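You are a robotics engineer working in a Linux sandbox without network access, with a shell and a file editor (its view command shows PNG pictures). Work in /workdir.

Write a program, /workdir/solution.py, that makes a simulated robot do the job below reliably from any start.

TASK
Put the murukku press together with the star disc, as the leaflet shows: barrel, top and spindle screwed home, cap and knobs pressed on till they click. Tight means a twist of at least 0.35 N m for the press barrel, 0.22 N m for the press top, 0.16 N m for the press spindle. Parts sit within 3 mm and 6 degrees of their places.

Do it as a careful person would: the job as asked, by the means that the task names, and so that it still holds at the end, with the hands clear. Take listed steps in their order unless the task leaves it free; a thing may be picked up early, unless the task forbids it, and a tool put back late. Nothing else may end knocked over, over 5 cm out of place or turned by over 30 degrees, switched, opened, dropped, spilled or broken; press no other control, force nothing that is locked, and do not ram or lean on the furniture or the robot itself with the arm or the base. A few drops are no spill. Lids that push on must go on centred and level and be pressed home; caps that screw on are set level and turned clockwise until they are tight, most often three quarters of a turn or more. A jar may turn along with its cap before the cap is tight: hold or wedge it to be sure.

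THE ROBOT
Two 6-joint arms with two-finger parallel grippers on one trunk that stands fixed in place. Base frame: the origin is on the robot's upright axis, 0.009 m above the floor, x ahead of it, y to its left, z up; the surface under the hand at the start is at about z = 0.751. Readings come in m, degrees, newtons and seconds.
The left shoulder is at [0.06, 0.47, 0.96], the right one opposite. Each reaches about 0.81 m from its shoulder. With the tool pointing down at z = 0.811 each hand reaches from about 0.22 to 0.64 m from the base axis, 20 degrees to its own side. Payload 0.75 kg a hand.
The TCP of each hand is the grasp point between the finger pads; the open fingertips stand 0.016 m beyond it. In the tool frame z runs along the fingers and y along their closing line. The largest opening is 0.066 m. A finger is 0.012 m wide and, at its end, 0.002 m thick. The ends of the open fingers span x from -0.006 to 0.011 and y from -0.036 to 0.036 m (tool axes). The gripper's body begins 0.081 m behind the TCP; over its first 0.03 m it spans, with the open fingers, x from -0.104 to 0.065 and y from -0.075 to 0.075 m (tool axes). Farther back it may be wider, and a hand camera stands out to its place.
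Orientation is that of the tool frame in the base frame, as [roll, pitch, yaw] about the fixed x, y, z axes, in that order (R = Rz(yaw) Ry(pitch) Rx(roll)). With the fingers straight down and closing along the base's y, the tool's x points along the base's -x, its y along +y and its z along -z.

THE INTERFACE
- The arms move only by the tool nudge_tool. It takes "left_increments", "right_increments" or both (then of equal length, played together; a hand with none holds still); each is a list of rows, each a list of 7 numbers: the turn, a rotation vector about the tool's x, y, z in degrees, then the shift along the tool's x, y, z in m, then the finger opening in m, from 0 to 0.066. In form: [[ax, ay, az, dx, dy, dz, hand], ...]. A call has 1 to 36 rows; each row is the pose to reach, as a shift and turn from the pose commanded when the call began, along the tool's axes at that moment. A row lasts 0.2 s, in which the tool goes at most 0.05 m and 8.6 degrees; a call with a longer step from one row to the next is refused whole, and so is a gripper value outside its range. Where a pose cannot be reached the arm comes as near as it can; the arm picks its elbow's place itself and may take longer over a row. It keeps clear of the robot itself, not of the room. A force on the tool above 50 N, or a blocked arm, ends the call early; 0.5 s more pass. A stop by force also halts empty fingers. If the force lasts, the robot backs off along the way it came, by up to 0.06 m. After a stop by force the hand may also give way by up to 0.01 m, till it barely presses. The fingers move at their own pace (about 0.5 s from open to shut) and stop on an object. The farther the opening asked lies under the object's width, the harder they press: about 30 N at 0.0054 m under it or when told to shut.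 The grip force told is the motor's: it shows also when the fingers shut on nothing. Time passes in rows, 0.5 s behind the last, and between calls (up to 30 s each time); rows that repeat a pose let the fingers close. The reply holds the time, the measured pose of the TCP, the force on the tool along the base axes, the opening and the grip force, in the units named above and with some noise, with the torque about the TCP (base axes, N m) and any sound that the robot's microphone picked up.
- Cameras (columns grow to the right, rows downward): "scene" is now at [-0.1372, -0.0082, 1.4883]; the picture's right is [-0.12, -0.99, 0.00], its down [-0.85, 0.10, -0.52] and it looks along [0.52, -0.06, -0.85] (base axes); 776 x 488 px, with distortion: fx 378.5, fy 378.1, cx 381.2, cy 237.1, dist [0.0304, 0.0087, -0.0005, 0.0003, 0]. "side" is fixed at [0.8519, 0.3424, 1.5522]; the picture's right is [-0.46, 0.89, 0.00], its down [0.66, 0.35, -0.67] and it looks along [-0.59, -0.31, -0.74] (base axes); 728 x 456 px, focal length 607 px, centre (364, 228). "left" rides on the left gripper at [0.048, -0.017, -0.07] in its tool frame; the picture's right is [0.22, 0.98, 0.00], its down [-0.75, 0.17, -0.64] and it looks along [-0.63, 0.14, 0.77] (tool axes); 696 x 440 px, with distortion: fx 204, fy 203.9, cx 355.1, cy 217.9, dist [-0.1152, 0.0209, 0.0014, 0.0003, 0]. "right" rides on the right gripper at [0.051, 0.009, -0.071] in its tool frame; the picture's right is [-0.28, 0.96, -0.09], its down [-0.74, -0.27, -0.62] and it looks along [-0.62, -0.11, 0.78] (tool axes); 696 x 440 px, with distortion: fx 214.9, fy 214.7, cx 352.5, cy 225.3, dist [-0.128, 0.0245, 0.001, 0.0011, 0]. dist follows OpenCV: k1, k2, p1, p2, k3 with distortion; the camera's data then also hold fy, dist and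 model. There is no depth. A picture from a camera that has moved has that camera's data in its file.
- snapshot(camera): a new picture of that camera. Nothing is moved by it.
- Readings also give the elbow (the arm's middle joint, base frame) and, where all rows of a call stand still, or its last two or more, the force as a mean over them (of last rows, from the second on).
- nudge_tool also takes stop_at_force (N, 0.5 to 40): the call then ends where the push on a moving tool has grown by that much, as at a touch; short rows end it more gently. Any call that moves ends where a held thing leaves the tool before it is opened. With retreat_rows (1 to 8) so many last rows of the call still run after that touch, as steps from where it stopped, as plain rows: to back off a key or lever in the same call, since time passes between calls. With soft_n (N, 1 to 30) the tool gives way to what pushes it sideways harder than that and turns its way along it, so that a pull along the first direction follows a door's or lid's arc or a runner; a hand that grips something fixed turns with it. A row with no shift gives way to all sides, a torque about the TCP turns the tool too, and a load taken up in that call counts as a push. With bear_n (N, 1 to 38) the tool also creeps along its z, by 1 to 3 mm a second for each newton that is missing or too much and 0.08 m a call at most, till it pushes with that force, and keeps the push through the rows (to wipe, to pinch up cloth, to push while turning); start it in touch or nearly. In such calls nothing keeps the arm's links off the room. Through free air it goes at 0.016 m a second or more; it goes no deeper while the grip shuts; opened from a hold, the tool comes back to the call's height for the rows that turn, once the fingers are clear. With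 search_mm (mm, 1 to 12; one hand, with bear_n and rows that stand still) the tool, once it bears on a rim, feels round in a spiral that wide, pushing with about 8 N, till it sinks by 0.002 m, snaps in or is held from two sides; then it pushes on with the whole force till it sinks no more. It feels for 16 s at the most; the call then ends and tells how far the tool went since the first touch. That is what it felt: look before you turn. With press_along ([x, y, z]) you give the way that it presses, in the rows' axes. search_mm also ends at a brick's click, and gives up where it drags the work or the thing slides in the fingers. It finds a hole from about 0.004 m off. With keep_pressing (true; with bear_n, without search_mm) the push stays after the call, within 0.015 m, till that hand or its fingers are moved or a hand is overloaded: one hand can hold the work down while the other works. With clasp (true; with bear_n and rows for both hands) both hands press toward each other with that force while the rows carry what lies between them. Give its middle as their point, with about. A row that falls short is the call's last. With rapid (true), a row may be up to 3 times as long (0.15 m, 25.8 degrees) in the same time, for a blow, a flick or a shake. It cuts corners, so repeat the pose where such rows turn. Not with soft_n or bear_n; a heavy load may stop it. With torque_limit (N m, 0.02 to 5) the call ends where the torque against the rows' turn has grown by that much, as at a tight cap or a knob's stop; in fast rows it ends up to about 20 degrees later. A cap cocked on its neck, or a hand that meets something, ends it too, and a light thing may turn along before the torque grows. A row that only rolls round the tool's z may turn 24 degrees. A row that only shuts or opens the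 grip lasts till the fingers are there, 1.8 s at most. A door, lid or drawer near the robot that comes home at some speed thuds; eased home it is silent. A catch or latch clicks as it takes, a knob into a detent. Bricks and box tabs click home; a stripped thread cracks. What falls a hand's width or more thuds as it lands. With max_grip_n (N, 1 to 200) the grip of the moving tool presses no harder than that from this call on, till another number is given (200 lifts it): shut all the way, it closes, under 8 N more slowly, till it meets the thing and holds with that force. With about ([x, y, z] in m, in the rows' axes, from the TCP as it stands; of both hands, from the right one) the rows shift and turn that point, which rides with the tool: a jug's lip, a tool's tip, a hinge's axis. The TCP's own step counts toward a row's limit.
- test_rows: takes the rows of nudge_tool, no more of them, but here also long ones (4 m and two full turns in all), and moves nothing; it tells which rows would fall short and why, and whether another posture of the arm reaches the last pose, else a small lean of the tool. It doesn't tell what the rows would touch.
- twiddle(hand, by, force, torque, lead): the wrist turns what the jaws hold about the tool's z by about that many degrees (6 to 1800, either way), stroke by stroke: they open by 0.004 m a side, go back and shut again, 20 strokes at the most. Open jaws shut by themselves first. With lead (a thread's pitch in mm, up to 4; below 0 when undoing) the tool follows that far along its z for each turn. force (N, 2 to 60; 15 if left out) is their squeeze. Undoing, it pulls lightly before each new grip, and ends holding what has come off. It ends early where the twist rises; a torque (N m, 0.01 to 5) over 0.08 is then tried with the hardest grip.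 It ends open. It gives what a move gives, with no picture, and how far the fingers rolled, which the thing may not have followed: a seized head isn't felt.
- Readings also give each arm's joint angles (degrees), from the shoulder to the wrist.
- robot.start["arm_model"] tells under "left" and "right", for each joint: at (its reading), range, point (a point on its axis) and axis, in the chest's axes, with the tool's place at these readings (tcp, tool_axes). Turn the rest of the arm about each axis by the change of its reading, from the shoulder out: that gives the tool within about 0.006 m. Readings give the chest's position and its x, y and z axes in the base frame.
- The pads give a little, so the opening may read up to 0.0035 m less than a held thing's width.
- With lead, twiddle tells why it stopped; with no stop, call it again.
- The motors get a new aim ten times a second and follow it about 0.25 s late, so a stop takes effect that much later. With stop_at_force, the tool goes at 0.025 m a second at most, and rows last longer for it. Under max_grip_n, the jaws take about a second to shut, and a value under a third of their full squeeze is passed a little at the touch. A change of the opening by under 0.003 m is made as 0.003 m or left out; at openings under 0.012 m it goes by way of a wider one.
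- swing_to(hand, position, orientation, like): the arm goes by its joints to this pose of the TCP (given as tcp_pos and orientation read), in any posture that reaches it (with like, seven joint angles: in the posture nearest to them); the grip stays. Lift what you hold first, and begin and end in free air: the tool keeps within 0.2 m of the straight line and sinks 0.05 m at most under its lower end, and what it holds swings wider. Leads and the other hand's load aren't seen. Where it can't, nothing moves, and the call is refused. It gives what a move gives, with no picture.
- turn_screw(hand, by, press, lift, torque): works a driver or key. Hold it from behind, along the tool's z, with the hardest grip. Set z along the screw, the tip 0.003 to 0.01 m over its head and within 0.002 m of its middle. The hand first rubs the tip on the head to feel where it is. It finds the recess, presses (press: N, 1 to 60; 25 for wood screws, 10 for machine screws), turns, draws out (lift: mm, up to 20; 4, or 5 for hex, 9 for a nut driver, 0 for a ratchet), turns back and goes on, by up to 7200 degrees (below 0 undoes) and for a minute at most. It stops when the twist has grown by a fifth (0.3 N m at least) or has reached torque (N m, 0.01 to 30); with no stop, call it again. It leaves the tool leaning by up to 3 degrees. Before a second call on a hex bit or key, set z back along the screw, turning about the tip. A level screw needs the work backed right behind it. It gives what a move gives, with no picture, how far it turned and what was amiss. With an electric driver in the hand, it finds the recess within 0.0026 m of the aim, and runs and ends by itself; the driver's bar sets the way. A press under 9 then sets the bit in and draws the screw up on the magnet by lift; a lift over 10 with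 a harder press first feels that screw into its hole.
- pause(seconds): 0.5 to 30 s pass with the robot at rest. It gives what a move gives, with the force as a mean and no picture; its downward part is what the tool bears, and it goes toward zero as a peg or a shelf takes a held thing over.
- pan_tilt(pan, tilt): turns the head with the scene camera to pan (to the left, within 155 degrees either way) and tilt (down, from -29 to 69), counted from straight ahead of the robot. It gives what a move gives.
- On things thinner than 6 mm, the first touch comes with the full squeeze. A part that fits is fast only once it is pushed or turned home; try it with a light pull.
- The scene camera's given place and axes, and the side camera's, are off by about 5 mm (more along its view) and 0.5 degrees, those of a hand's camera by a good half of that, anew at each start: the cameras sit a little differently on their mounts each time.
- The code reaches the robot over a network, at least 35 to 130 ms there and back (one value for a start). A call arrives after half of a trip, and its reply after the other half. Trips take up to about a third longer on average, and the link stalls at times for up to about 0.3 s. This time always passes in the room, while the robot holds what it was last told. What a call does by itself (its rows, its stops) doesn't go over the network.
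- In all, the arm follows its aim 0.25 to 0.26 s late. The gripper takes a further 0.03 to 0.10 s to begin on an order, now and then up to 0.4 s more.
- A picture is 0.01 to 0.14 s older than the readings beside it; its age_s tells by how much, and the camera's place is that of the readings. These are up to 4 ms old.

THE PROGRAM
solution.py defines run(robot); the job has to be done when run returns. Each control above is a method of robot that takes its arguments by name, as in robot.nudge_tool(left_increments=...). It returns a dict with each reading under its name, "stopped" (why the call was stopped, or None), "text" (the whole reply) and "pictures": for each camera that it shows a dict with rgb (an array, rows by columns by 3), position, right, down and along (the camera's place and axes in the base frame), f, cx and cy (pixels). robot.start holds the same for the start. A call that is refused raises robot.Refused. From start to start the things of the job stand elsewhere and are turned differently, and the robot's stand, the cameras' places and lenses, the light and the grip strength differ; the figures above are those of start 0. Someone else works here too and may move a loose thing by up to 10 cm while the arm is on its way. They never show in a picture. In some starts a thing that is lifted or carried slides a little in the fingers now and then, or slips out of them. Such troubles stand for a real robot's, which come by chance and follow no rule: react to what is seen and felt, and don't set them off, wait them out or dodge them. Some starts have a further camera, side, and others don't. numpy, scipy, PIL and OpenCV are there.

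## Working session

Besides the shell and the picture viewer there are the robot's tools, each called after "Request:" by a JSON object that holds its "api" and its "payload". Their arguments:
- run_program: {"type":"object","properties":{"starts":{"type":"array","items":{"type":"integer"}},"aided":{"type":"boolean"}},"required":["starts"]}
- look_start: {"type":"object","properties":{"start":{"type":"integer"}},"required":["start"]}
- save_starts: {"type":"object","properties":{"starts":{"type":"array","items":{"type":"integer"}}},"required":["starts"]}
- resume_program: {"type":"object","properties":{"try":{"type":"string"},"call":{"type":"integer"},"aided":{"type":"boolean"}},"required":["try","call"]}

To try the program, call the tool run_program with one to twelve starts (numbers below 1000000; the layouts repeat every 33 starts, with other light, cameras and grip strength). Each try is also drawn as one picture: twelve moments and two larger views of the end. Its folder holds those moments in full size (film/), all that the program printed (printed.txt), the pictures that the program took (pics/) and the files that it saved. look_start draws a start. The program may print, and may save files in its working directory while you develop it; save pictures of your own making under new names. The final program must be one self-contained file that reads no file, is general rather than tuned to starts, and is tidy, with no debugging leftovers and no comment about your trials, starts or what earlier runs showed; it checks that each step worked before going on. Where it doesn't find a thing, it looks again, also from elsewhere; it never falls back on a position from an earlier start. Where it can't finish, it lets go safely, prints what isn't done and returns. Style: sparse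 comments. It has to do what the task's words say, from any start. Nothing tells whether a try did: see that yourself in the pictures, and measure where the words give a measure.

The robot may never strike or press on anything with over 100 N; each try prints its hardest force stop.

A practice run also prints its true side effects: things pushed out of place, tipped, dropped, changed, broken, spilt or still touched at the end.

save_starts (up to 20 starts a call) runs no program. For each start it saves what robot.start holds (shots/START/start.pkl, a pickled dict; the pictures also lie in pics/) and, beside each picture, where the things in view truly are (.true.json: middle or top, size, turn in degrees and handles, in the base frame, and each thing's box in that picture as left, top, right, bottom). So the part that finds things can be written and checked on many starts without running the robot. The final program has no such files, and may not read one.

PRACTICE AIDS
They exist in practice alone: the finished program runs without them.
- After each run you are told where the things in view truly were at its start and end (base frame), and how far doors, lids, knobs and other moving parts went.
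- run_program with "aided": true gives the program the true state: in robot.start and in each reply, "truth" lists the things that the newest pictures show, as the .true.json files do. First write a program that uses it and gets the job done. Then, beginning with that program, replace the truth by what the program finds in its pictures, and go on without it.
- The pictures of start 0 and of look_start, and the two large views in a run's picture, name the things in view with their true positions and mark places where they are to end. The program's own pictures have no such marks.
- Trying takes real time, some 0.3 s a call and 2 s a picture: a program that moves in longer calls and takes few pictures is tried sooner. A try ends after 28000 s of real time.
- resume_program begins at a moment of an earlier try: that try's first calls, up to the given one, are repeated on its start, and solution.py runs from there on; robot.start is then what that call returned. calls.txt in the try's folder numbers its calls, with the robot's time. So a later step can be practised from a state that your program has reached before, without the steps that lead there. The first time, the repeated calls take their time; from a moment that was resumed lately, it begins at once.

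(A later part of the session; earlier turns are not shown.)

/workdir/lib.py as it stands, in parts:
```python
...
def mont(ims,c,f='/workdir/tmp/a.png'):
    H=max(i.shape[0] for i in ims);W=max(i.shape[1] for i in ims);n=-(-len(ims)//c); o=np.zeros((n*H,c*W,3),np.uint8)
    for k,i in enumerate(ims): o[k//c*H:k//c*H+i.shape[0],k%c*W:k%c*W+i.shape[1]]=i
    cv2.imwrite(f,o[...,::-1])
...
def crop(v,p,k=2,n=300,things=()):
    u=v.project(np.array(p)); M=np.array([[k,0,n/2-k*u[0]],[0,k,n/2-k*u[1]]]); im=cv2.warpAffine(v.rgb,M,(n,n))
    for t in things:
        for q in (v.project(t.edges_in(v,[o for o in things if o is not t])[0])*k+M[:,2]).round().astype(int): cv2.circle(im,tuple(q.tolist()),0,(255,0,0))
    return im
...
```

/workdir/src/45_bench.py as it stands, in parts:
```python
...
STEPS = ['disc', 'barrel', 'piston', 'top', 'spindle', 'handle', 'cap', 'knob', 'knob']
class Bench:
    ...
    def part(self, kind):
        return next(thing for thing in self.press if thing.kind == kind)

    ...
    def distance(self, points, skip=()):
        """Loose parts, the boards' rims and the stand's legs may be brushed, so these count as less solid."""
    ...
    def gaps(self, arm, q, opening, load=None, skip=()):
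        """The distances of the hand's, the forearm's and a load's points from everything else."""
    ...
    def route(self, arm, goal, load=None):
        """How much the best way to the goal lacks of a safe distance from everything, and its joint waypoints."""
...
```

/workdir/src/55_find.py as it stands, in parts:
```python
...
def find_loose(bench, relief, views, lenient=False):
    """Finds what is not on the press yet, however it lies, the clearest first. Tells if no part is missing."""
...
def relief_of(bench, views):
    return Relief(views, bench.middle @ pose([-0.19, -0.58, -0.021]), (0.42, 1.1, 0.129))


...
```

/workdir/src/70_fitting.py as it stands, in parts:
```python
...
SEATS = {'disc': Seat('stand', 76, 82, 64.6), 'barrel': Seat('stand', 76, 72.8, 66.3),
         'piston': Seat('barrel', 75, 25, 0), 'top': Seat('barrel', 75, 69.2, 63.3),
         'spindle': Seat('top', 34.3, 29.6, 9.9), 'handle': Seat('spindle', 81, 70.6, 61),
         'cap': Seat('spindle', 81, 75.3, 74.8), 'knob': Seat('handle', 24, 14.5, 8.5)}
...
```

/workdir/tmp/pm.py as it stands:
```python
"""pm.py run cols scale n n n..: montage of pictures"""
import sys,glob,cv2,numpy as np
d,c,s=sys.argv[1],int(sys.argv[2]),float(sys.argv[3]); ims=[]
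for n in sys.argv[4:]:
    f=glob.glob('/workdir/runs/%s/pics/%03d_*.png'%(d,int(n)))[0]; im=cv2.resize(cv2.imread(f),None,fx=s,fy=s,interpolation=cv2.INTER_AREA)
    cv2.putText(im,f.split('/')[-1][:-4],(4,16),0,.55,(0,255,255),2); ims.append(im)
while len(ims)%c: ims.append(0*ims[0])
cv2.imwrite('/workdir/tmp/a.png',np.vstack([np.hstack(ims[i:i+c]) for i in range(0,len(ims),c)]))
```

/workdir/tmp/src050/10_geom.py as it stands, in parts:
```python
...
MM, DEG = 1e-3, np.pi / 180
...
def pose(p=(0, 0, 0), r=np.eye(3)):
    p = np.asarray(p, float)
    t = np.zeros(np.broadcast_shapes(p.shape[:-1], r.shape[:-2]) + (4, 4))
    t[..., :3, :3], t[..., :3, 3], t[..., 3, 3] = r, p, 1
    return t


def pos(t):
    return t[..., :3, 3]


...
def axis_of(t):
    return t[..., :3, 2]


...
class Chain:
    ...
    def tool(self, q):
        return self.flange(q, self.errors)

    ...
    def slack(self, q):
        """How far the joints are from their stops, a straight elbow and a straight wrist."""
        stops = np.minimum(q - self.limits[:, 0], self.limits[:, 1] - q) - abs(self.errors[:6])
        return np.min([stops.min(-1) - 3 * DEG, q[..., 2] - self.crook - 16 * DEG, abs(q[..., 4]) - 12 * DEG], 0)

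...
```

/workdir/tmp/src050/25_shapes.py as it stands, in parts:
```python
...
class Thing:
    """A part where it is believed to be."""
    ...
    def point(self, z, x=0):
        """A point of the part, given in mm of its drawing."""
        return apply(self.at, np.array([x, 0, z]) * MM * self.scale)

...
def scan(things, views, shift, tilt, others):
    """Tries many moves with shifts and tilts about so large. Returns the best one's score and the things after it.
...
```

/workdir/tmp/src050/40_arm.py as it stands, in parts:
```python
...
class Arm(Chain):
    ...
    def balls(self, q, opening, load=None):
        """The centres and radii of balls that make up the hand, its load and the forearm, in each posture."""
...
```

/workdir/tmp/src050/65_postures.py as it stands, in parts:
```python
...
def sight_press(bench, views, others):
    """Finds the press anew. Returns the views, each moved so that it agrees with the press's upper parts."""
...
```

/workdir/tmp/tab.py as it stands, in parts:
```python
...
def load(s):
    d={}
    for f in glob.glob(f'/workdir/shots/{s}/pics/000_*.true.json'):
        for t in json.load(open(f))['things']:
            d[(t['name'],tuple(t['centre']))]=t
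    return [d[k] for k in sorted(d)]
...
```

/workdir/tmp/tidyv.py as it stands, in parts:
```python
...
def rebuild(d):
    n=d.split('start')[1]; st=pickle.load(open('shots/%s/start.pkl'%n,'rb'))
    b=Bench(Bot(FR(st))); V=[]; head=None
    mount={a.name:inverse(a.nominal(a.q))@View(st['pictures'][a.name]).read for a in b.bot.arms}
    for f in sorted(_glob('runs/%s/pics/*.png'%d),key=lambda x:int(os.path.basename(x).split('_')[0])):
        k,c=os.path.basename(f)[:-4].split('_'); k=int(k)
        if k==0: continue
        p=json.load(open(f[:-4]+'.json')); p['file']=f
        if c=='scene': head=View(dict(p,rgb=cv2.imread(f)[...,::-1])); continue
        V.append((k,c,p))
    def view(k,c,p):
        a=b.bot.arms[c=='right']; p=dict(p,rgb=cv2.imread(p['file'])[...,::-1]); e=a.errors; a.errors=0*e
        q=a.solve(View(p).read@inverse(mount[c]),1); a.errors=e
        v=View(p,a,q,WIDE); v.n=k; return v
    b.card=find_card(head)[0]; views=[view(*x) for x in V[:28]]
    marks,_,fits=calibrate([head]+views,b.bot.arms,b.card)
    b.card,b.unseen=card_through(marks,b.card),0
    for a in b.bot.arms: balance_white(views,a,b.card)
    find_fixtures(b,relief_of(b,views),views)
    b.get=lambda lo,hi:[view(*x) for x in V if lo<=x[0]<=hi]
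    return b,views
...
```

View /workdir/tmp/a.png

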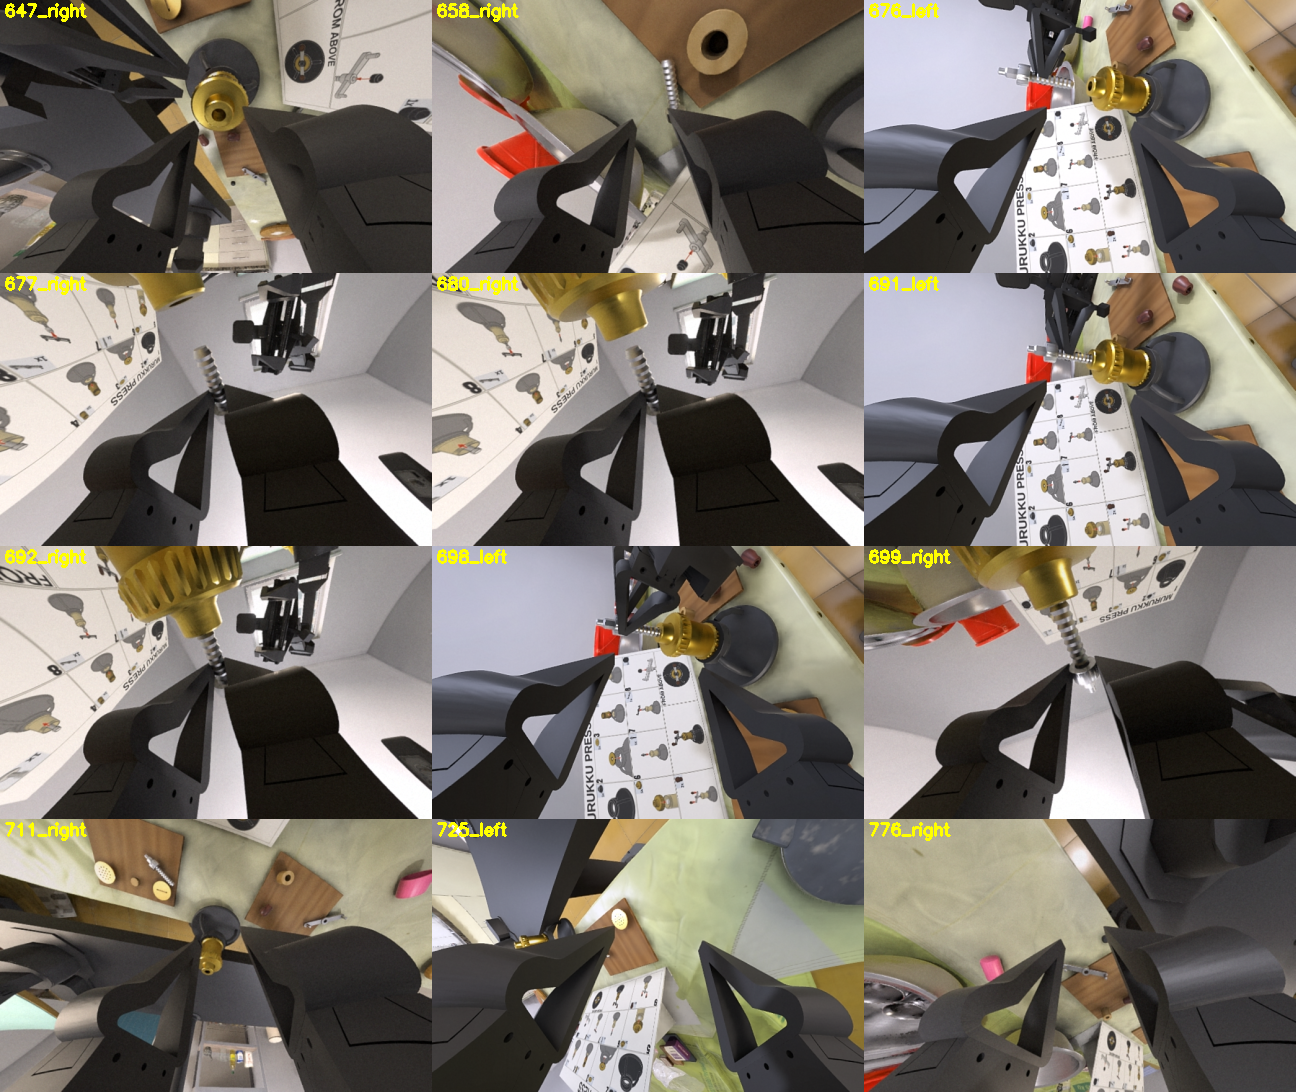

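```bash
cd /workdir && awk '$2>=1015 && $2<=1085 {printf "%s:%s:%s ", $1,$2,substr($4,1,3)}' runs/053_start329/calls.txt; echo; ls runs/053_start329/film; 
sed -i 's/def view(k,c,p):/def view(k,c,p,w=1):/; s/inverse(mount\[c\]),1)/inverse(mount[c]),w)/; s/b.get=lambda lo,hi:\[view(\*x)/b.get=lambda lo,hi,w=1:[view(*x,w)/' tmp/tidyv.py
cat > tmp/r329.py <<'EOF'
from tmp.tidyv import *
b,views=rebuild('053_start329'); find_loose(b,relief_of(b,views),views)
L,R=b.bot.arms
for w in (1,-1):
    for v in b.get(676,711,w): print(w,v.n,v.chain.name,(v.q/DEG).round(),round(v.chain.slack(v.q)/DEG),(pos(v.chain.tool(v.q))/MM).round(),axis_of(v.chain.tool(v.q)))
for k in STEPS[:5]:
    s=SEATS[k]; t=Thing(k,pose(b.part(s.under).point(s.home if k!='spindle' else s.rest)),b.scale); (b.press if k!='spindle' else b.placed).append(t)
b.loose=[t for t in b.loose if t.kind not in STEPS[:5]]
print(b.press[0].middle); sight_press(b,b.get(698,699),[]); print(b.press[0].middle)
b.placed=[Thing('spindle',pose(b.part('top').point(29)),b.scale)]
Q={(v.n,w):v.q for w in (1,-1) for v in b.get(676,711,w)}
del b.get
for a in b.bot.arms: a.eye.chain=None
import dill
EOF
sed -i '$d' tmp/r329.py; cat >> tmp/r329.py <<'EOF'
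pickle.dump((b,Q),open('tmp/b329.pkl','wb'))
EOF
timeout 500 ./py tmp/r329.py
```

```text
614:1015.9:nud 615:1017.5:nud 616:1018.3:swi 617:1019.4:nud 618:1024.5:nud 619:1025.3:swi 620:1026.4:pau 621:1026.4:sna 622:1026.5:sna 623:1030.8:nud 624:1030.8:sna 625:1030.9:sna 626:1033.1:nud 627:1034.1:nud 628:1035.1:nud 629:1036.0:nud 630:1037.0:nud 631:1038.0:nud 632:1039.0:nud 633:1040.0:nud 634:1041.0:nud 635:1041.0:sna 636:1041.2:sna 637:1045.5:nud 638:1046.5:nud 639:1048.3:nud 640:1049.6:swi 641:1050.6:pau 642:1050.7:sna 643:1050.8:sna 644:1056.6:nud 645:1057.4:swi 646:1060.6:nud 647:1067.6:nud 648:1069.2:nud 649:1070.0:swi 650:1071.6:nud 651:1079.1:nud 652:1080.9:nud 653:1081.7:swi 654:1082.8:pau 655:1082.8:sna 656:1084.4:nud 
00_0s.png
01_42s.png
02_86s.png
03_160s.png
04_290s.png
05_456s.png
06_671s.png
07_839s.png
08_1033s.png
09_1341s.png
10_1650s.png
11_1975s.png
1 676 left [ -56.    4.  130. -170.   23.   73.] 2 [312.  62. 969.] [ 0.45 -0.81 -0.37]
1 677 right [  41.   25.  120.  135.   75. -156.] 16 [ 355.  -44. 1004.] [0.11 0.97 0.22]
1 679 left [ -56.    4.  130. -170.   23.   73.] 2 [312.  62. 969.] [ 0.45 -0.81 -0.37]
1 680 right [  41.   26.  120.  134.   72. -156.] 16 [355. -44. 989.] [0.11 0.98 0.17]
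1 691 left [ -56.    4.  130. -170.   23.   73.] 1 [311.  62. 969.] [ 0.45 -0.81 -0.37]
1 692 right [  41.   28.  120.  134.   74. -157.] 14 [354. -44. 975.] [0.11 0.98 0.17]
1 698 left [ -56.    4.  130. -170.   23.   73.] 1 [311.  62. 969.] [ 0.45 -0.81 -0.37]
1 699 right [  79.   33.  104. -111.   83.  139.] 32 [347. -39. 989.] [0.98 0.1  0.16]
1 711 right [  58.   35.   42.   -2.  102. -153.] 15 [ 343.  -41. 1038.] [ 0.   -0.01 -1.  ]
-1 676 left [ -56.    4.  130.   10.  -23. -107.] 11 [312.  62. 971.] [ 0.45 -0.82 -0.36]
-1 677 right [ 41.  25. 120. -45. -75.  24.] 26 [359. -43. 994.] [0.13 0.98 0.17]
-1 679 left [ -56.    4.  130.   10.  -23. -107.] 11 [312.  61. 971.] [ 0.45 -0.82 -0.36]
-1 680 right [ 41.  26. 120. -46. -72.  24.] 28 [360. -43. 979.] [0.13 0.98 0.12]
-1 691 left [ -56.    4.  130.   10.  -23. -107.] 11 [312.  61. 971.] [ 0.45 -0.82 -0.36]
-1 692 right [ 41.  28. 120. -46. -74.  23.] 26 [358. -43. 965.] [0.13 0.98 0.12]
-1 698 left [ -56.    4.  130.   10.  -23. -107.] 11 [311.  61. 971.] [ 0.45 -0.82 -0.36]
-1 699 right [ 79.  33. 104.  69. -83. -41.] 17 [347. -32. 981.] [0.98 0.14 0.12]
-1 711 right [  58.   35.   42.  178. -102.   27.] -8 [ 349.  -32. 1039.] [ 0.03  0.04 -1.  ]
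[ 0.36 -0.03  0.8 ]
[ 0.36 -0.03  0.8 ]
```

```bash
cd /workdir && cat > tmp/r329b.py <<'EOF'
from lib import *
b,Q=pickle.load(open('tmp/b329.pkl','rb')); L,R=b.bot.arms
b.bot.reply=dict(b.bot.reply); b.bot.reply['right_opening']=.033
def show(a,way):
    q=a.q
    for via in way:
        print('  via',(via/DEG).round())
        for x in np.linspace(q,via,9):
            p,r=a.balls(x[None],a.opening); g=min((t.distance(p)-r).min() for t in b.press+b.placed)
            print('     ',(x/DEG).round(),(pos(a.tool(x))/MM).round(),axis_of(a.tool(x)),'press gap %.0f all %.0f'%(g/MM,b.gaps(a,x[None],a.opening).min()/MM))
        q=via
for w in (-1,):
    L.q=Q[698,-1]; R.q=Q[699,w]
    lack,way=b.route(L,L.parked); print('left',lack); show(L,way)
    L.q=L.parked; lack,way=b.route(R,R.parked); print('right',w,lack); show(R,way)
R.q=Q[699,1]; lack,way=b.route(R,R.parked); print('right',1,lack); show(R,way)
EOF
./py tmp/r329b.py
```

```text
left 0
  via [  7. -22. 108.   0.  94.   7.]
      [ -56.    4.  130.   10.  -23. -107.] [311.  61. 971.] [ 0.45 -0.82 -0.36] press gap 63 all 17
      [-48.   1. 128.   9.  -9. -93.] [368. 113. 972.] [ 0.56 -0.67 -0.49] press gap 99 all 71
      [-40.  -2. 125.   8.   6. -78.] [408. 175. 977.] [ 0.61 -0.5  -0.61] press gap 165 all 119
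      [-33.  -6. 122.   6.  21. -64.] [429. 243. 985.] [ 0.6  -0.33 -0.72] press gap 232 all 144
      [-25.  -9. 119.   5.  35. -50.] [433. 311. 996.] [ 0.55 -0.19 -0.82] press gap 285 all 150
      [-17. -12. 117.   4.  50. -36.] [ 419.  374. 1011.] [ 0.44 -0.07 -0.89] press gap 338 all 170
      [ -9. -15. 114.   3.  64. -21.] [ 389.  429. 1030.] [ 0.31  0.01 -0.95] press gap 389 all 183
      [ -1. -19. 111.   1.  79.  -7.] [ 348.  472. 1053.] [ 0.16  0.03 -0.99] press gap 437 all 190
      [  7. -22. 108.   0.  94.   7.] [ 298.  502. 1079.] [ 0.01  0.01 -1.  ] press gap 476 all 217
right -1 0
  via [ 98.  29. 105.  83. -96. -47.]
      [ 79.  33. 104.  69. -83. -41.] [347. -32. 981.] [0.98 0.14 0.12] press gap 3 all 3
      [ 81.  33. 104.  70. -85. -42.] [329. -29. 986.] [0.98 0.14 0.12] press gap 7 all 7
      [ 83.  32. 104.  72. -86. -42.] [312. -27. 990.] [0.98 0.14 0.12] press gap 20 all 20
      [ 86.  32. 105.  74. -88. -43.] [294. -26. 994.] [0.98 0.14 0.12] press gap 36 all 36
      [ 88.  31. 105.  76. -89. -44.] [276. -25. 998.] [0.98 0.14 0.12] press gap 54 all 54
      [ 91.  30. 105.  77. -91. -45.] [ 259.  -26. 1001.] [0.98 0.14 0.12] press gap 71 all 71
      [ 93.  30. 105.  79. -93. -46.] [ 241.  -27. 1005.] [0.98 0.14 0.12] press gap 89 all 85
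      [ 95.  29. 105.  81. -94. -46.] [ 224.  -29. 1008.] [0.98 0.14 0.12] press gap 108 all 88
      [ 98.  29. 105.  83. -96. -47.] [ 207.  -32. 1011.] [0.98 0.14 0.12] press gap 126 all 92
  via [ -7. -22. 108.   0.  94.  -7.]
      [ 98.  29. 105.  83. -96. -47.] [ 207.  -32. 1011.] [0.98 0.14 0.12] press gap 126 all 92
      [ 85.  22. 106.  72. -72. -42.] [ 293.    0. 1032.] [0.95 0.33 0.  ] press gap 46 all 46
      [ 72.  16. 106.  62. -48. -37.] [ 364.    4. 1058.] [ 0.86  0.5  -0.08] press gap 23 all 23
      [ 59.  10. 106.  52. -25. -32.] [ 417.  -24. 1079.] [ 0.76  0.62 -0.18] press gap 34 all 34
      [ 45.   3. 107.  41.  -1. -27.] [ 451.  -83. 1087.] [ 0.66  0.67 -0.34] press gap 92 all 155
      [ 32.  -3. 107.  31.  23. -22.] [ 463. -172. 1082.] [ 0.57  0.61 -0.55] press gap 164 all 139
      [ 19.  -9. 108.  21.  46. -17.] [ 446. -282. 1072.] [ 0.45  0.45 -0.77] press gap 255 all 159
      [  6. -16. 108.  10.  70. -12.] [ 392. -398. 1068.] [ 0.27  0.23 -0.93] press gap 346 all 204
      [ -7. -22. 108.   0.  94.  -7.] [ 301. -496. 1082.] [-0.01  0.04 -1.  ] press gap 424 all 221
right 1 8.39366017792156e-05
  via [  88.   31.  108. -104.   90.  140.]
      [  79.   33.  104. -111.   83.  139.] [347. -39. 989.] [0.98 0.1  0.16] press gap -4 all -4
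      [  80.   33.  105. -110.   84.  139.] [338. -39. 989.] [0.98 0.1  0.16] press gap -2 all -2
      [  81.   33.  105. -110.   85.  139.] [329. -39. 989.] [0.98 0.1  0.16] press gap 5 all 5
      [  82.   33.  106. -109.   86.  139.] [320. -40. 989.] [0.98 0.1  0.16] press gap 13 all 13
      [  83.   32.  106. -108.   86.  139.] [312. -41. 988.] [0.98 0.1  0.16] press gap 21 all 21
      [  84.   32.  107. -107.   87.  139.] [303. -42. 988.] [0.98 0.1  0.16] press gap 30 all 30
      [  86.   32.  107. -106.   88.  139.] [295. -43. 988.] [0.98 0.1  0.16] press gap 38 all 38
      [  87.   32.  108. -105.   89.  140.] [286. -44. 988.] [0.98 0.1  0.16] press gap 46 all 46
      [  88.   31.  108. -104.   90.  140.] [278. -46. 988.] [0.98 0.1  0.16] press gap 55 all 55
  via [ -7. -22. 108.   0.  94.  -7.]
      [  88.   31.  108. -104.   90.  140.] [278. -46. 988.] [0.98 0.1  0.16] press gap 55 all 55
      [ 76.  25. 108. -91.  90. 121.] [ 356. -137. 1006.] [ 0.96 -0.28  0.01] press gap 50 all 50
      [ 64.  18. 108. -78.  91. 103.] [ 397. -234. 1016.] [ 0.79 -0.58 -0.17] press gap 72 all 123
      [ 52.  11. 108. -65.  91.  85.] [ 407. -323. 1021.] [ 0.54 -0.76 -0.37] press gap 127 all 141
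      [ 40.   5. 108. -52.  92.  66.] [ 394. -394. 1025.] [ 0.26 -0.78 -0.57] press gap 193 all 165
      [ 29.  -2. 108. -39.  92.  48.] [ 370. -444. 1030.] [ 0.04 -0.66 -0.75] press gap 275 all 173
      [ 17.  -9. 108. -26.  93.  30.] [ 343. -474. 1040.] [-0.09 -0.45 -0.89] press gap 337 all 172
      [  5. -15. 108. -13.  93.  11.] [ 319. -490. 1057.] [-0.11 -0.2  -0.97] press gap 385 all 192
      [ -7. -22. 108.   0.  94.  -7.] [ 301. -496. 1082.] [-0.01  0.04 -1.  ] press gap 424 all 221
```

```bash
cd /workdir && ./py tmp/pm.py 053_start319 4 0.47 167 180 181 192 207 218 224 225 237 268 305 329 356 378 399 421 436 456 462 484; cp tmp/a.png tmp/b.png
```

```text
(no output)
```

View /workdir/tmp/b.png

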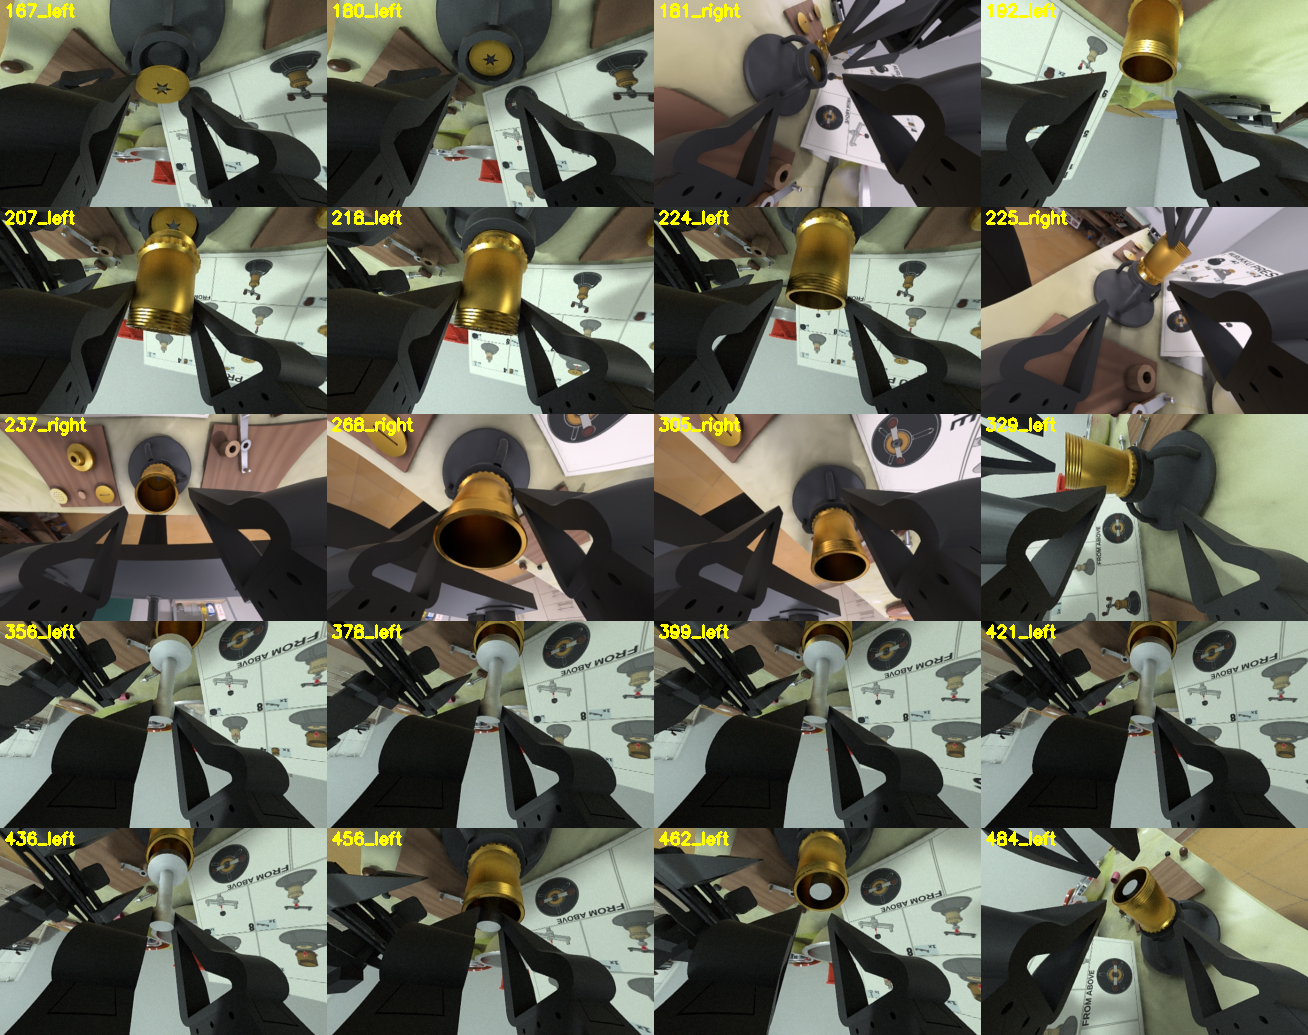

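View /workdir/runs/053_start319/film.png

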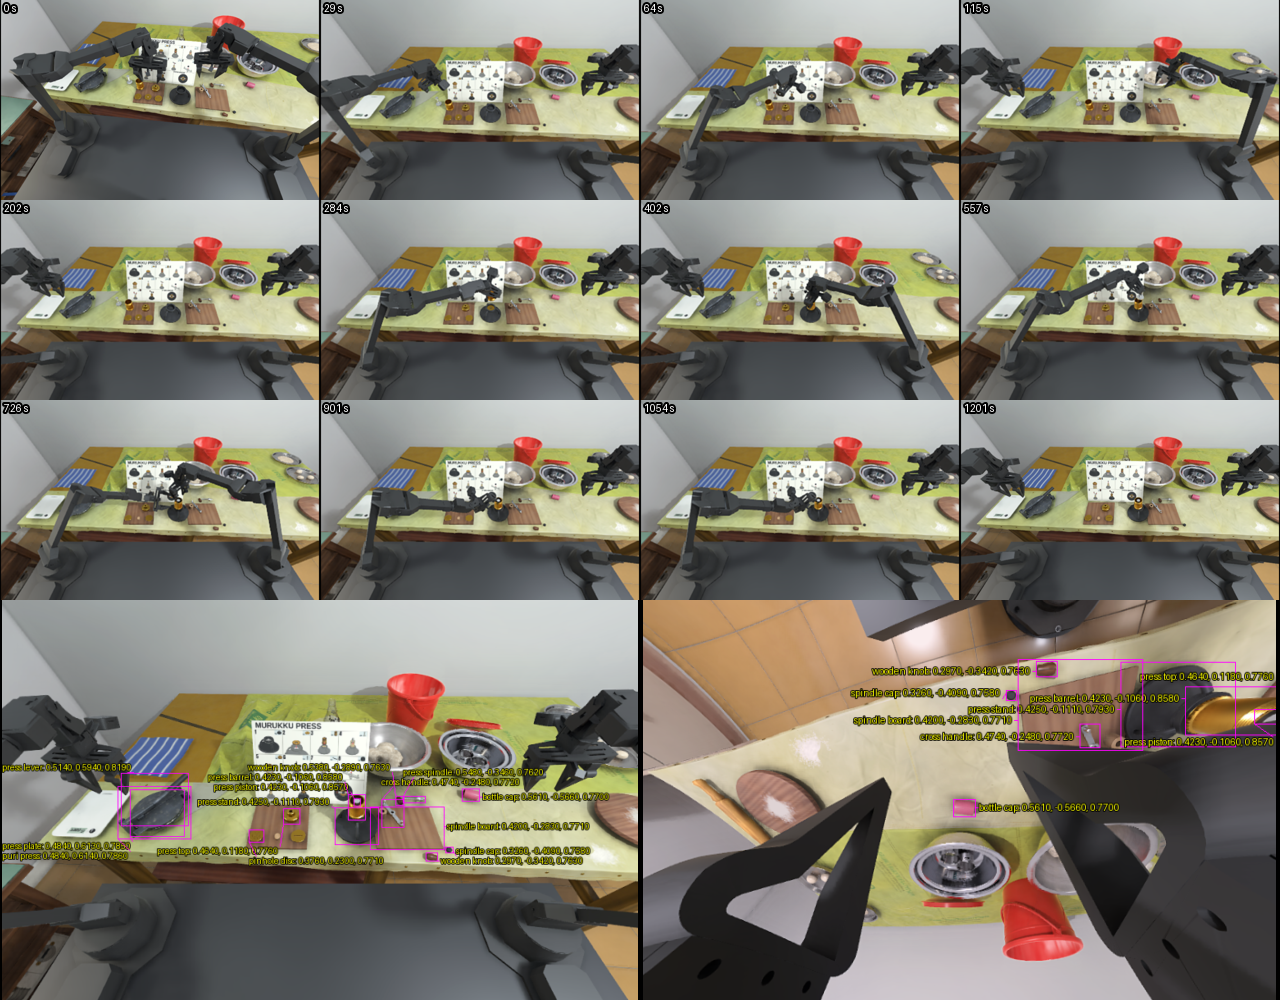

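```bash
cd /workdir && cat > tmp/r319.py <<'EOF'
from tmp.tidyv import *
b,views=rebuild('053_start319'); find_loose(b,relief_of(b,views),views)
L,R=b.bot.arms
print(b.press[0].middle/MM,b.scale,[(x.middle/MM,x.half*2/MM) for x in b.boards])
g=[b.press[0],Thing('barrel',pose(b.press[0].point(67)),b.scale)]; ims=[]
for n in (225,237,250,257,268,285,295,305,329,330,357,379,400,422,437,457,463,484,504,525,566,735):
    v=b.get(n,n)[0]
    if abs(v.q[3])>100*DEG: v=b.get(n,n,-1)[0]
    s,g=max((scan(g,[v],sp*MM*(X+Y),0,[]) for sp in (3,8,14,20)),key=lambda x:x[0])
    print(n,v.chain.name,'%.2f'%s,(g[0].middle/MM).round(),'q',(v.q/DEG).round(),'tcp',(pos(v.chain.tool(v.q))/MM).round())
    ims.append(crop(v,g[0].point(70),.8,220,g))
mont(ims,6)
EOF
timeout 560 ./py tmp/r319.py;  awk '$1>=205 && $1<=310 {printf "%s:%s:%s ", $1,$2,substr($4,1,3)}' runs/053_start319/calls.txt
```

```text
[421.45 -56.79 788.2 ] 0.9953897003588624 [(array([427.11, 159.16, 754.37]), array([192., 205.,   8.])), (array([ 423.05, -276.14,  754.37]), array([183., 223.,   8.]))]
225 right 0.24 [421. -44. 788.] q [ 17.  37. 117. -77. -70. 151.] tcp [ 405. -160.  850.]
237 right 0.52 [421. -57. 788.] q [  48.   41.   51.    2.   88. -146.] tcp [419. -58. 930.]
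250 right 0.49 [421. -57. 788.] q [ 48.  45.  58.   2.  78. -91.] tcp [419. -55. 858.]
257 right 0.47 [422. -57. 788.] q [ 48.  44.  60.   2.  77. 169.] tcp [420. -60. 857.]
268 right 0.49 [421. -57. 788.] q [ 48.  44.  60.   2.  77. 169.] tcp [419. -59. 857.]
285 right 0.51 [421. -57. 788.] q [ 48.  44.  60.   2.  76. 169.] tcp [420. -60. 858.]
295 right 0.57 [421. -57. 788.] q [ 48.  45.  59.   2.  77. -94.] tcp [418. -56. 857.]
305 right 0.36 [ 427. -111.  788.] q [ 48.  43.  60.   1.  75. 158.] tcp [426. -57. 865.]
329 left 0.30 [ 426. -107.  788.] q [ -56.   42.  101.   11.  -31. -108.] tcp [392. -41. 835.]
330 right 0.38 [ 425. -106.  788.] q [ 44.  32.  69.   1.  79. 153.] tcp [ 424. -112.  922.]
357 right 0.34 [ 428. -103.  788.] q [ 25.  27. 133. -44. -65. 167.] tcp [ 397. -157.  886.]
379 right 0.28 [ 428. -103.  788.] q [ 25.  27. 133. -44. -65. 167.] tcp [ 397. -156.  886.]
400 right 0.29 [ 428. -103.  788.] q [ 25.  27. 133. -44. -66. 167.] tcp [ 397. -156.  886.]
422 right 0.27 [ 426. -104.  788.] q [ 25.  27. 133. -44. -65. 167.] tcp [ 397. -156.  886.]
437 right 0.29 [ 427. -104.  788.] q [ 25.  27. 133. -44. -65. 167.] tcp [ 397. -156.  886.]
457 right 0.27 [ 426. -102.  788.] q [ 25.  27. 133. -44. -65. 167.] tcp [ 397. -156.  886.]
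463 right 0.33 [ 426. -102.  788.] q [ 25.  27. 133. -44. -65. 167.] tcp [ 397. -156.  887.]
484 left 0.27 [ 418. -115.  788.] q [ -43.   46.   84.   71.  -49. -177.] tcp [419. -51. 888.]
504 left 0.31 [ 426. -106.  788.] q [-62.  34.  92. -69. -14. -11.] tcp [403. -55. 906.]
525 left 0.27 [ 418. -114.  788.] q [ -43.   46.   84.   70.  -49. -176.] tcp [419. -51. 887.]
566 left 0.25 [ 418. -115.  788.] q [ -43.   47.   83.   71.  -49. -177.] tcp [419. -52. 887.]
735 left 0.26 [ 418. -114.  788.] q [ -43.   46.   83.   71.  -49. -177.] tcp [419. -51. 888.]
205:342.4:nud 206:343.7:nud 207:344.7:nud 208:345.8:nud 209:346.8:nud 210:348.0:nud 211:351.9:nud 212:353.6:nud 213:354.4:swi 214:355.6:pau 215:355.7:sna 216:358.6:nud 217:359.8:nud 218:361.0:nud 219:368.9:nud 220:371.7:nud 221:372.9:nud 222:373.1:sna 223:381.1:nud 224:383.6:nud 225:384.8:nud 226:385.9:nud 227:387.1:nud 228:398.9:nud 229:401.8:nud 230:403.0:nud 231:403.2:sna 232:411.3:nud 233:413.9:nud 234:415.1:nud 235:416.1:nud 236:417.2:nud 237:418.2:nud 238:419.4:nud 239:421.5:nud 240:422.8:nud 241:423.8:nud 242:424.8:nud 243:426.1:nud 244:435.6:nud 245:438.4:nud 246:439.7:nud 247:439.8:sna 248:447.8:nud 249:450.2:nud 250:451.4:nud 251:452.7:nud 252:456.1:nud 253:457.5:nud 254:458.4:swi 255:459.5:pau 256:459.6:sna 257:462.5:nud 258:463.7:nud 259:464.9:nud 260:474.4:nud 261:476.9:nud 262:478.4:nud 263:479.2:swi 264:480.3:pau 265:480.5:sna 266:482.2:nud 267:483.4:nud 268:484.5:nud 269:485.5:nud 270:486.6:nud 271:487.8:nud 272:489.3:nud 273:490.7:nud 274:492.1:nud 275:493.6:nud 276:495.0:nud 277:496.4:nud 278:497.9:nud 279:499.1:nud 280:500.3:nud 281:501.4:nud 282:504.6:nud 283:505.5:swi 284:506.8:nud 285:512.2:nud 286:513.1:swi 287:514.2:pau 288:514.3:sna 289:514.4:sna 290:520.9:nud 291:521.8:swi 292:527.6:nud 293:528.5:swi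 294:530.4:nud 295:535.1:nud 296:536.0:swi 297:537.2:pau 298:537.3:sna 299:539.1:nud 300:539.4:sna 301:541.3:nud 302:542.3:nud 303:543.6:nud 304:546.0:nud 305:551.6:nud 306:554.0:nud 307:554.9:swi 308:556.8:nud 309:564.5:nud 310:566.1:nud 
```

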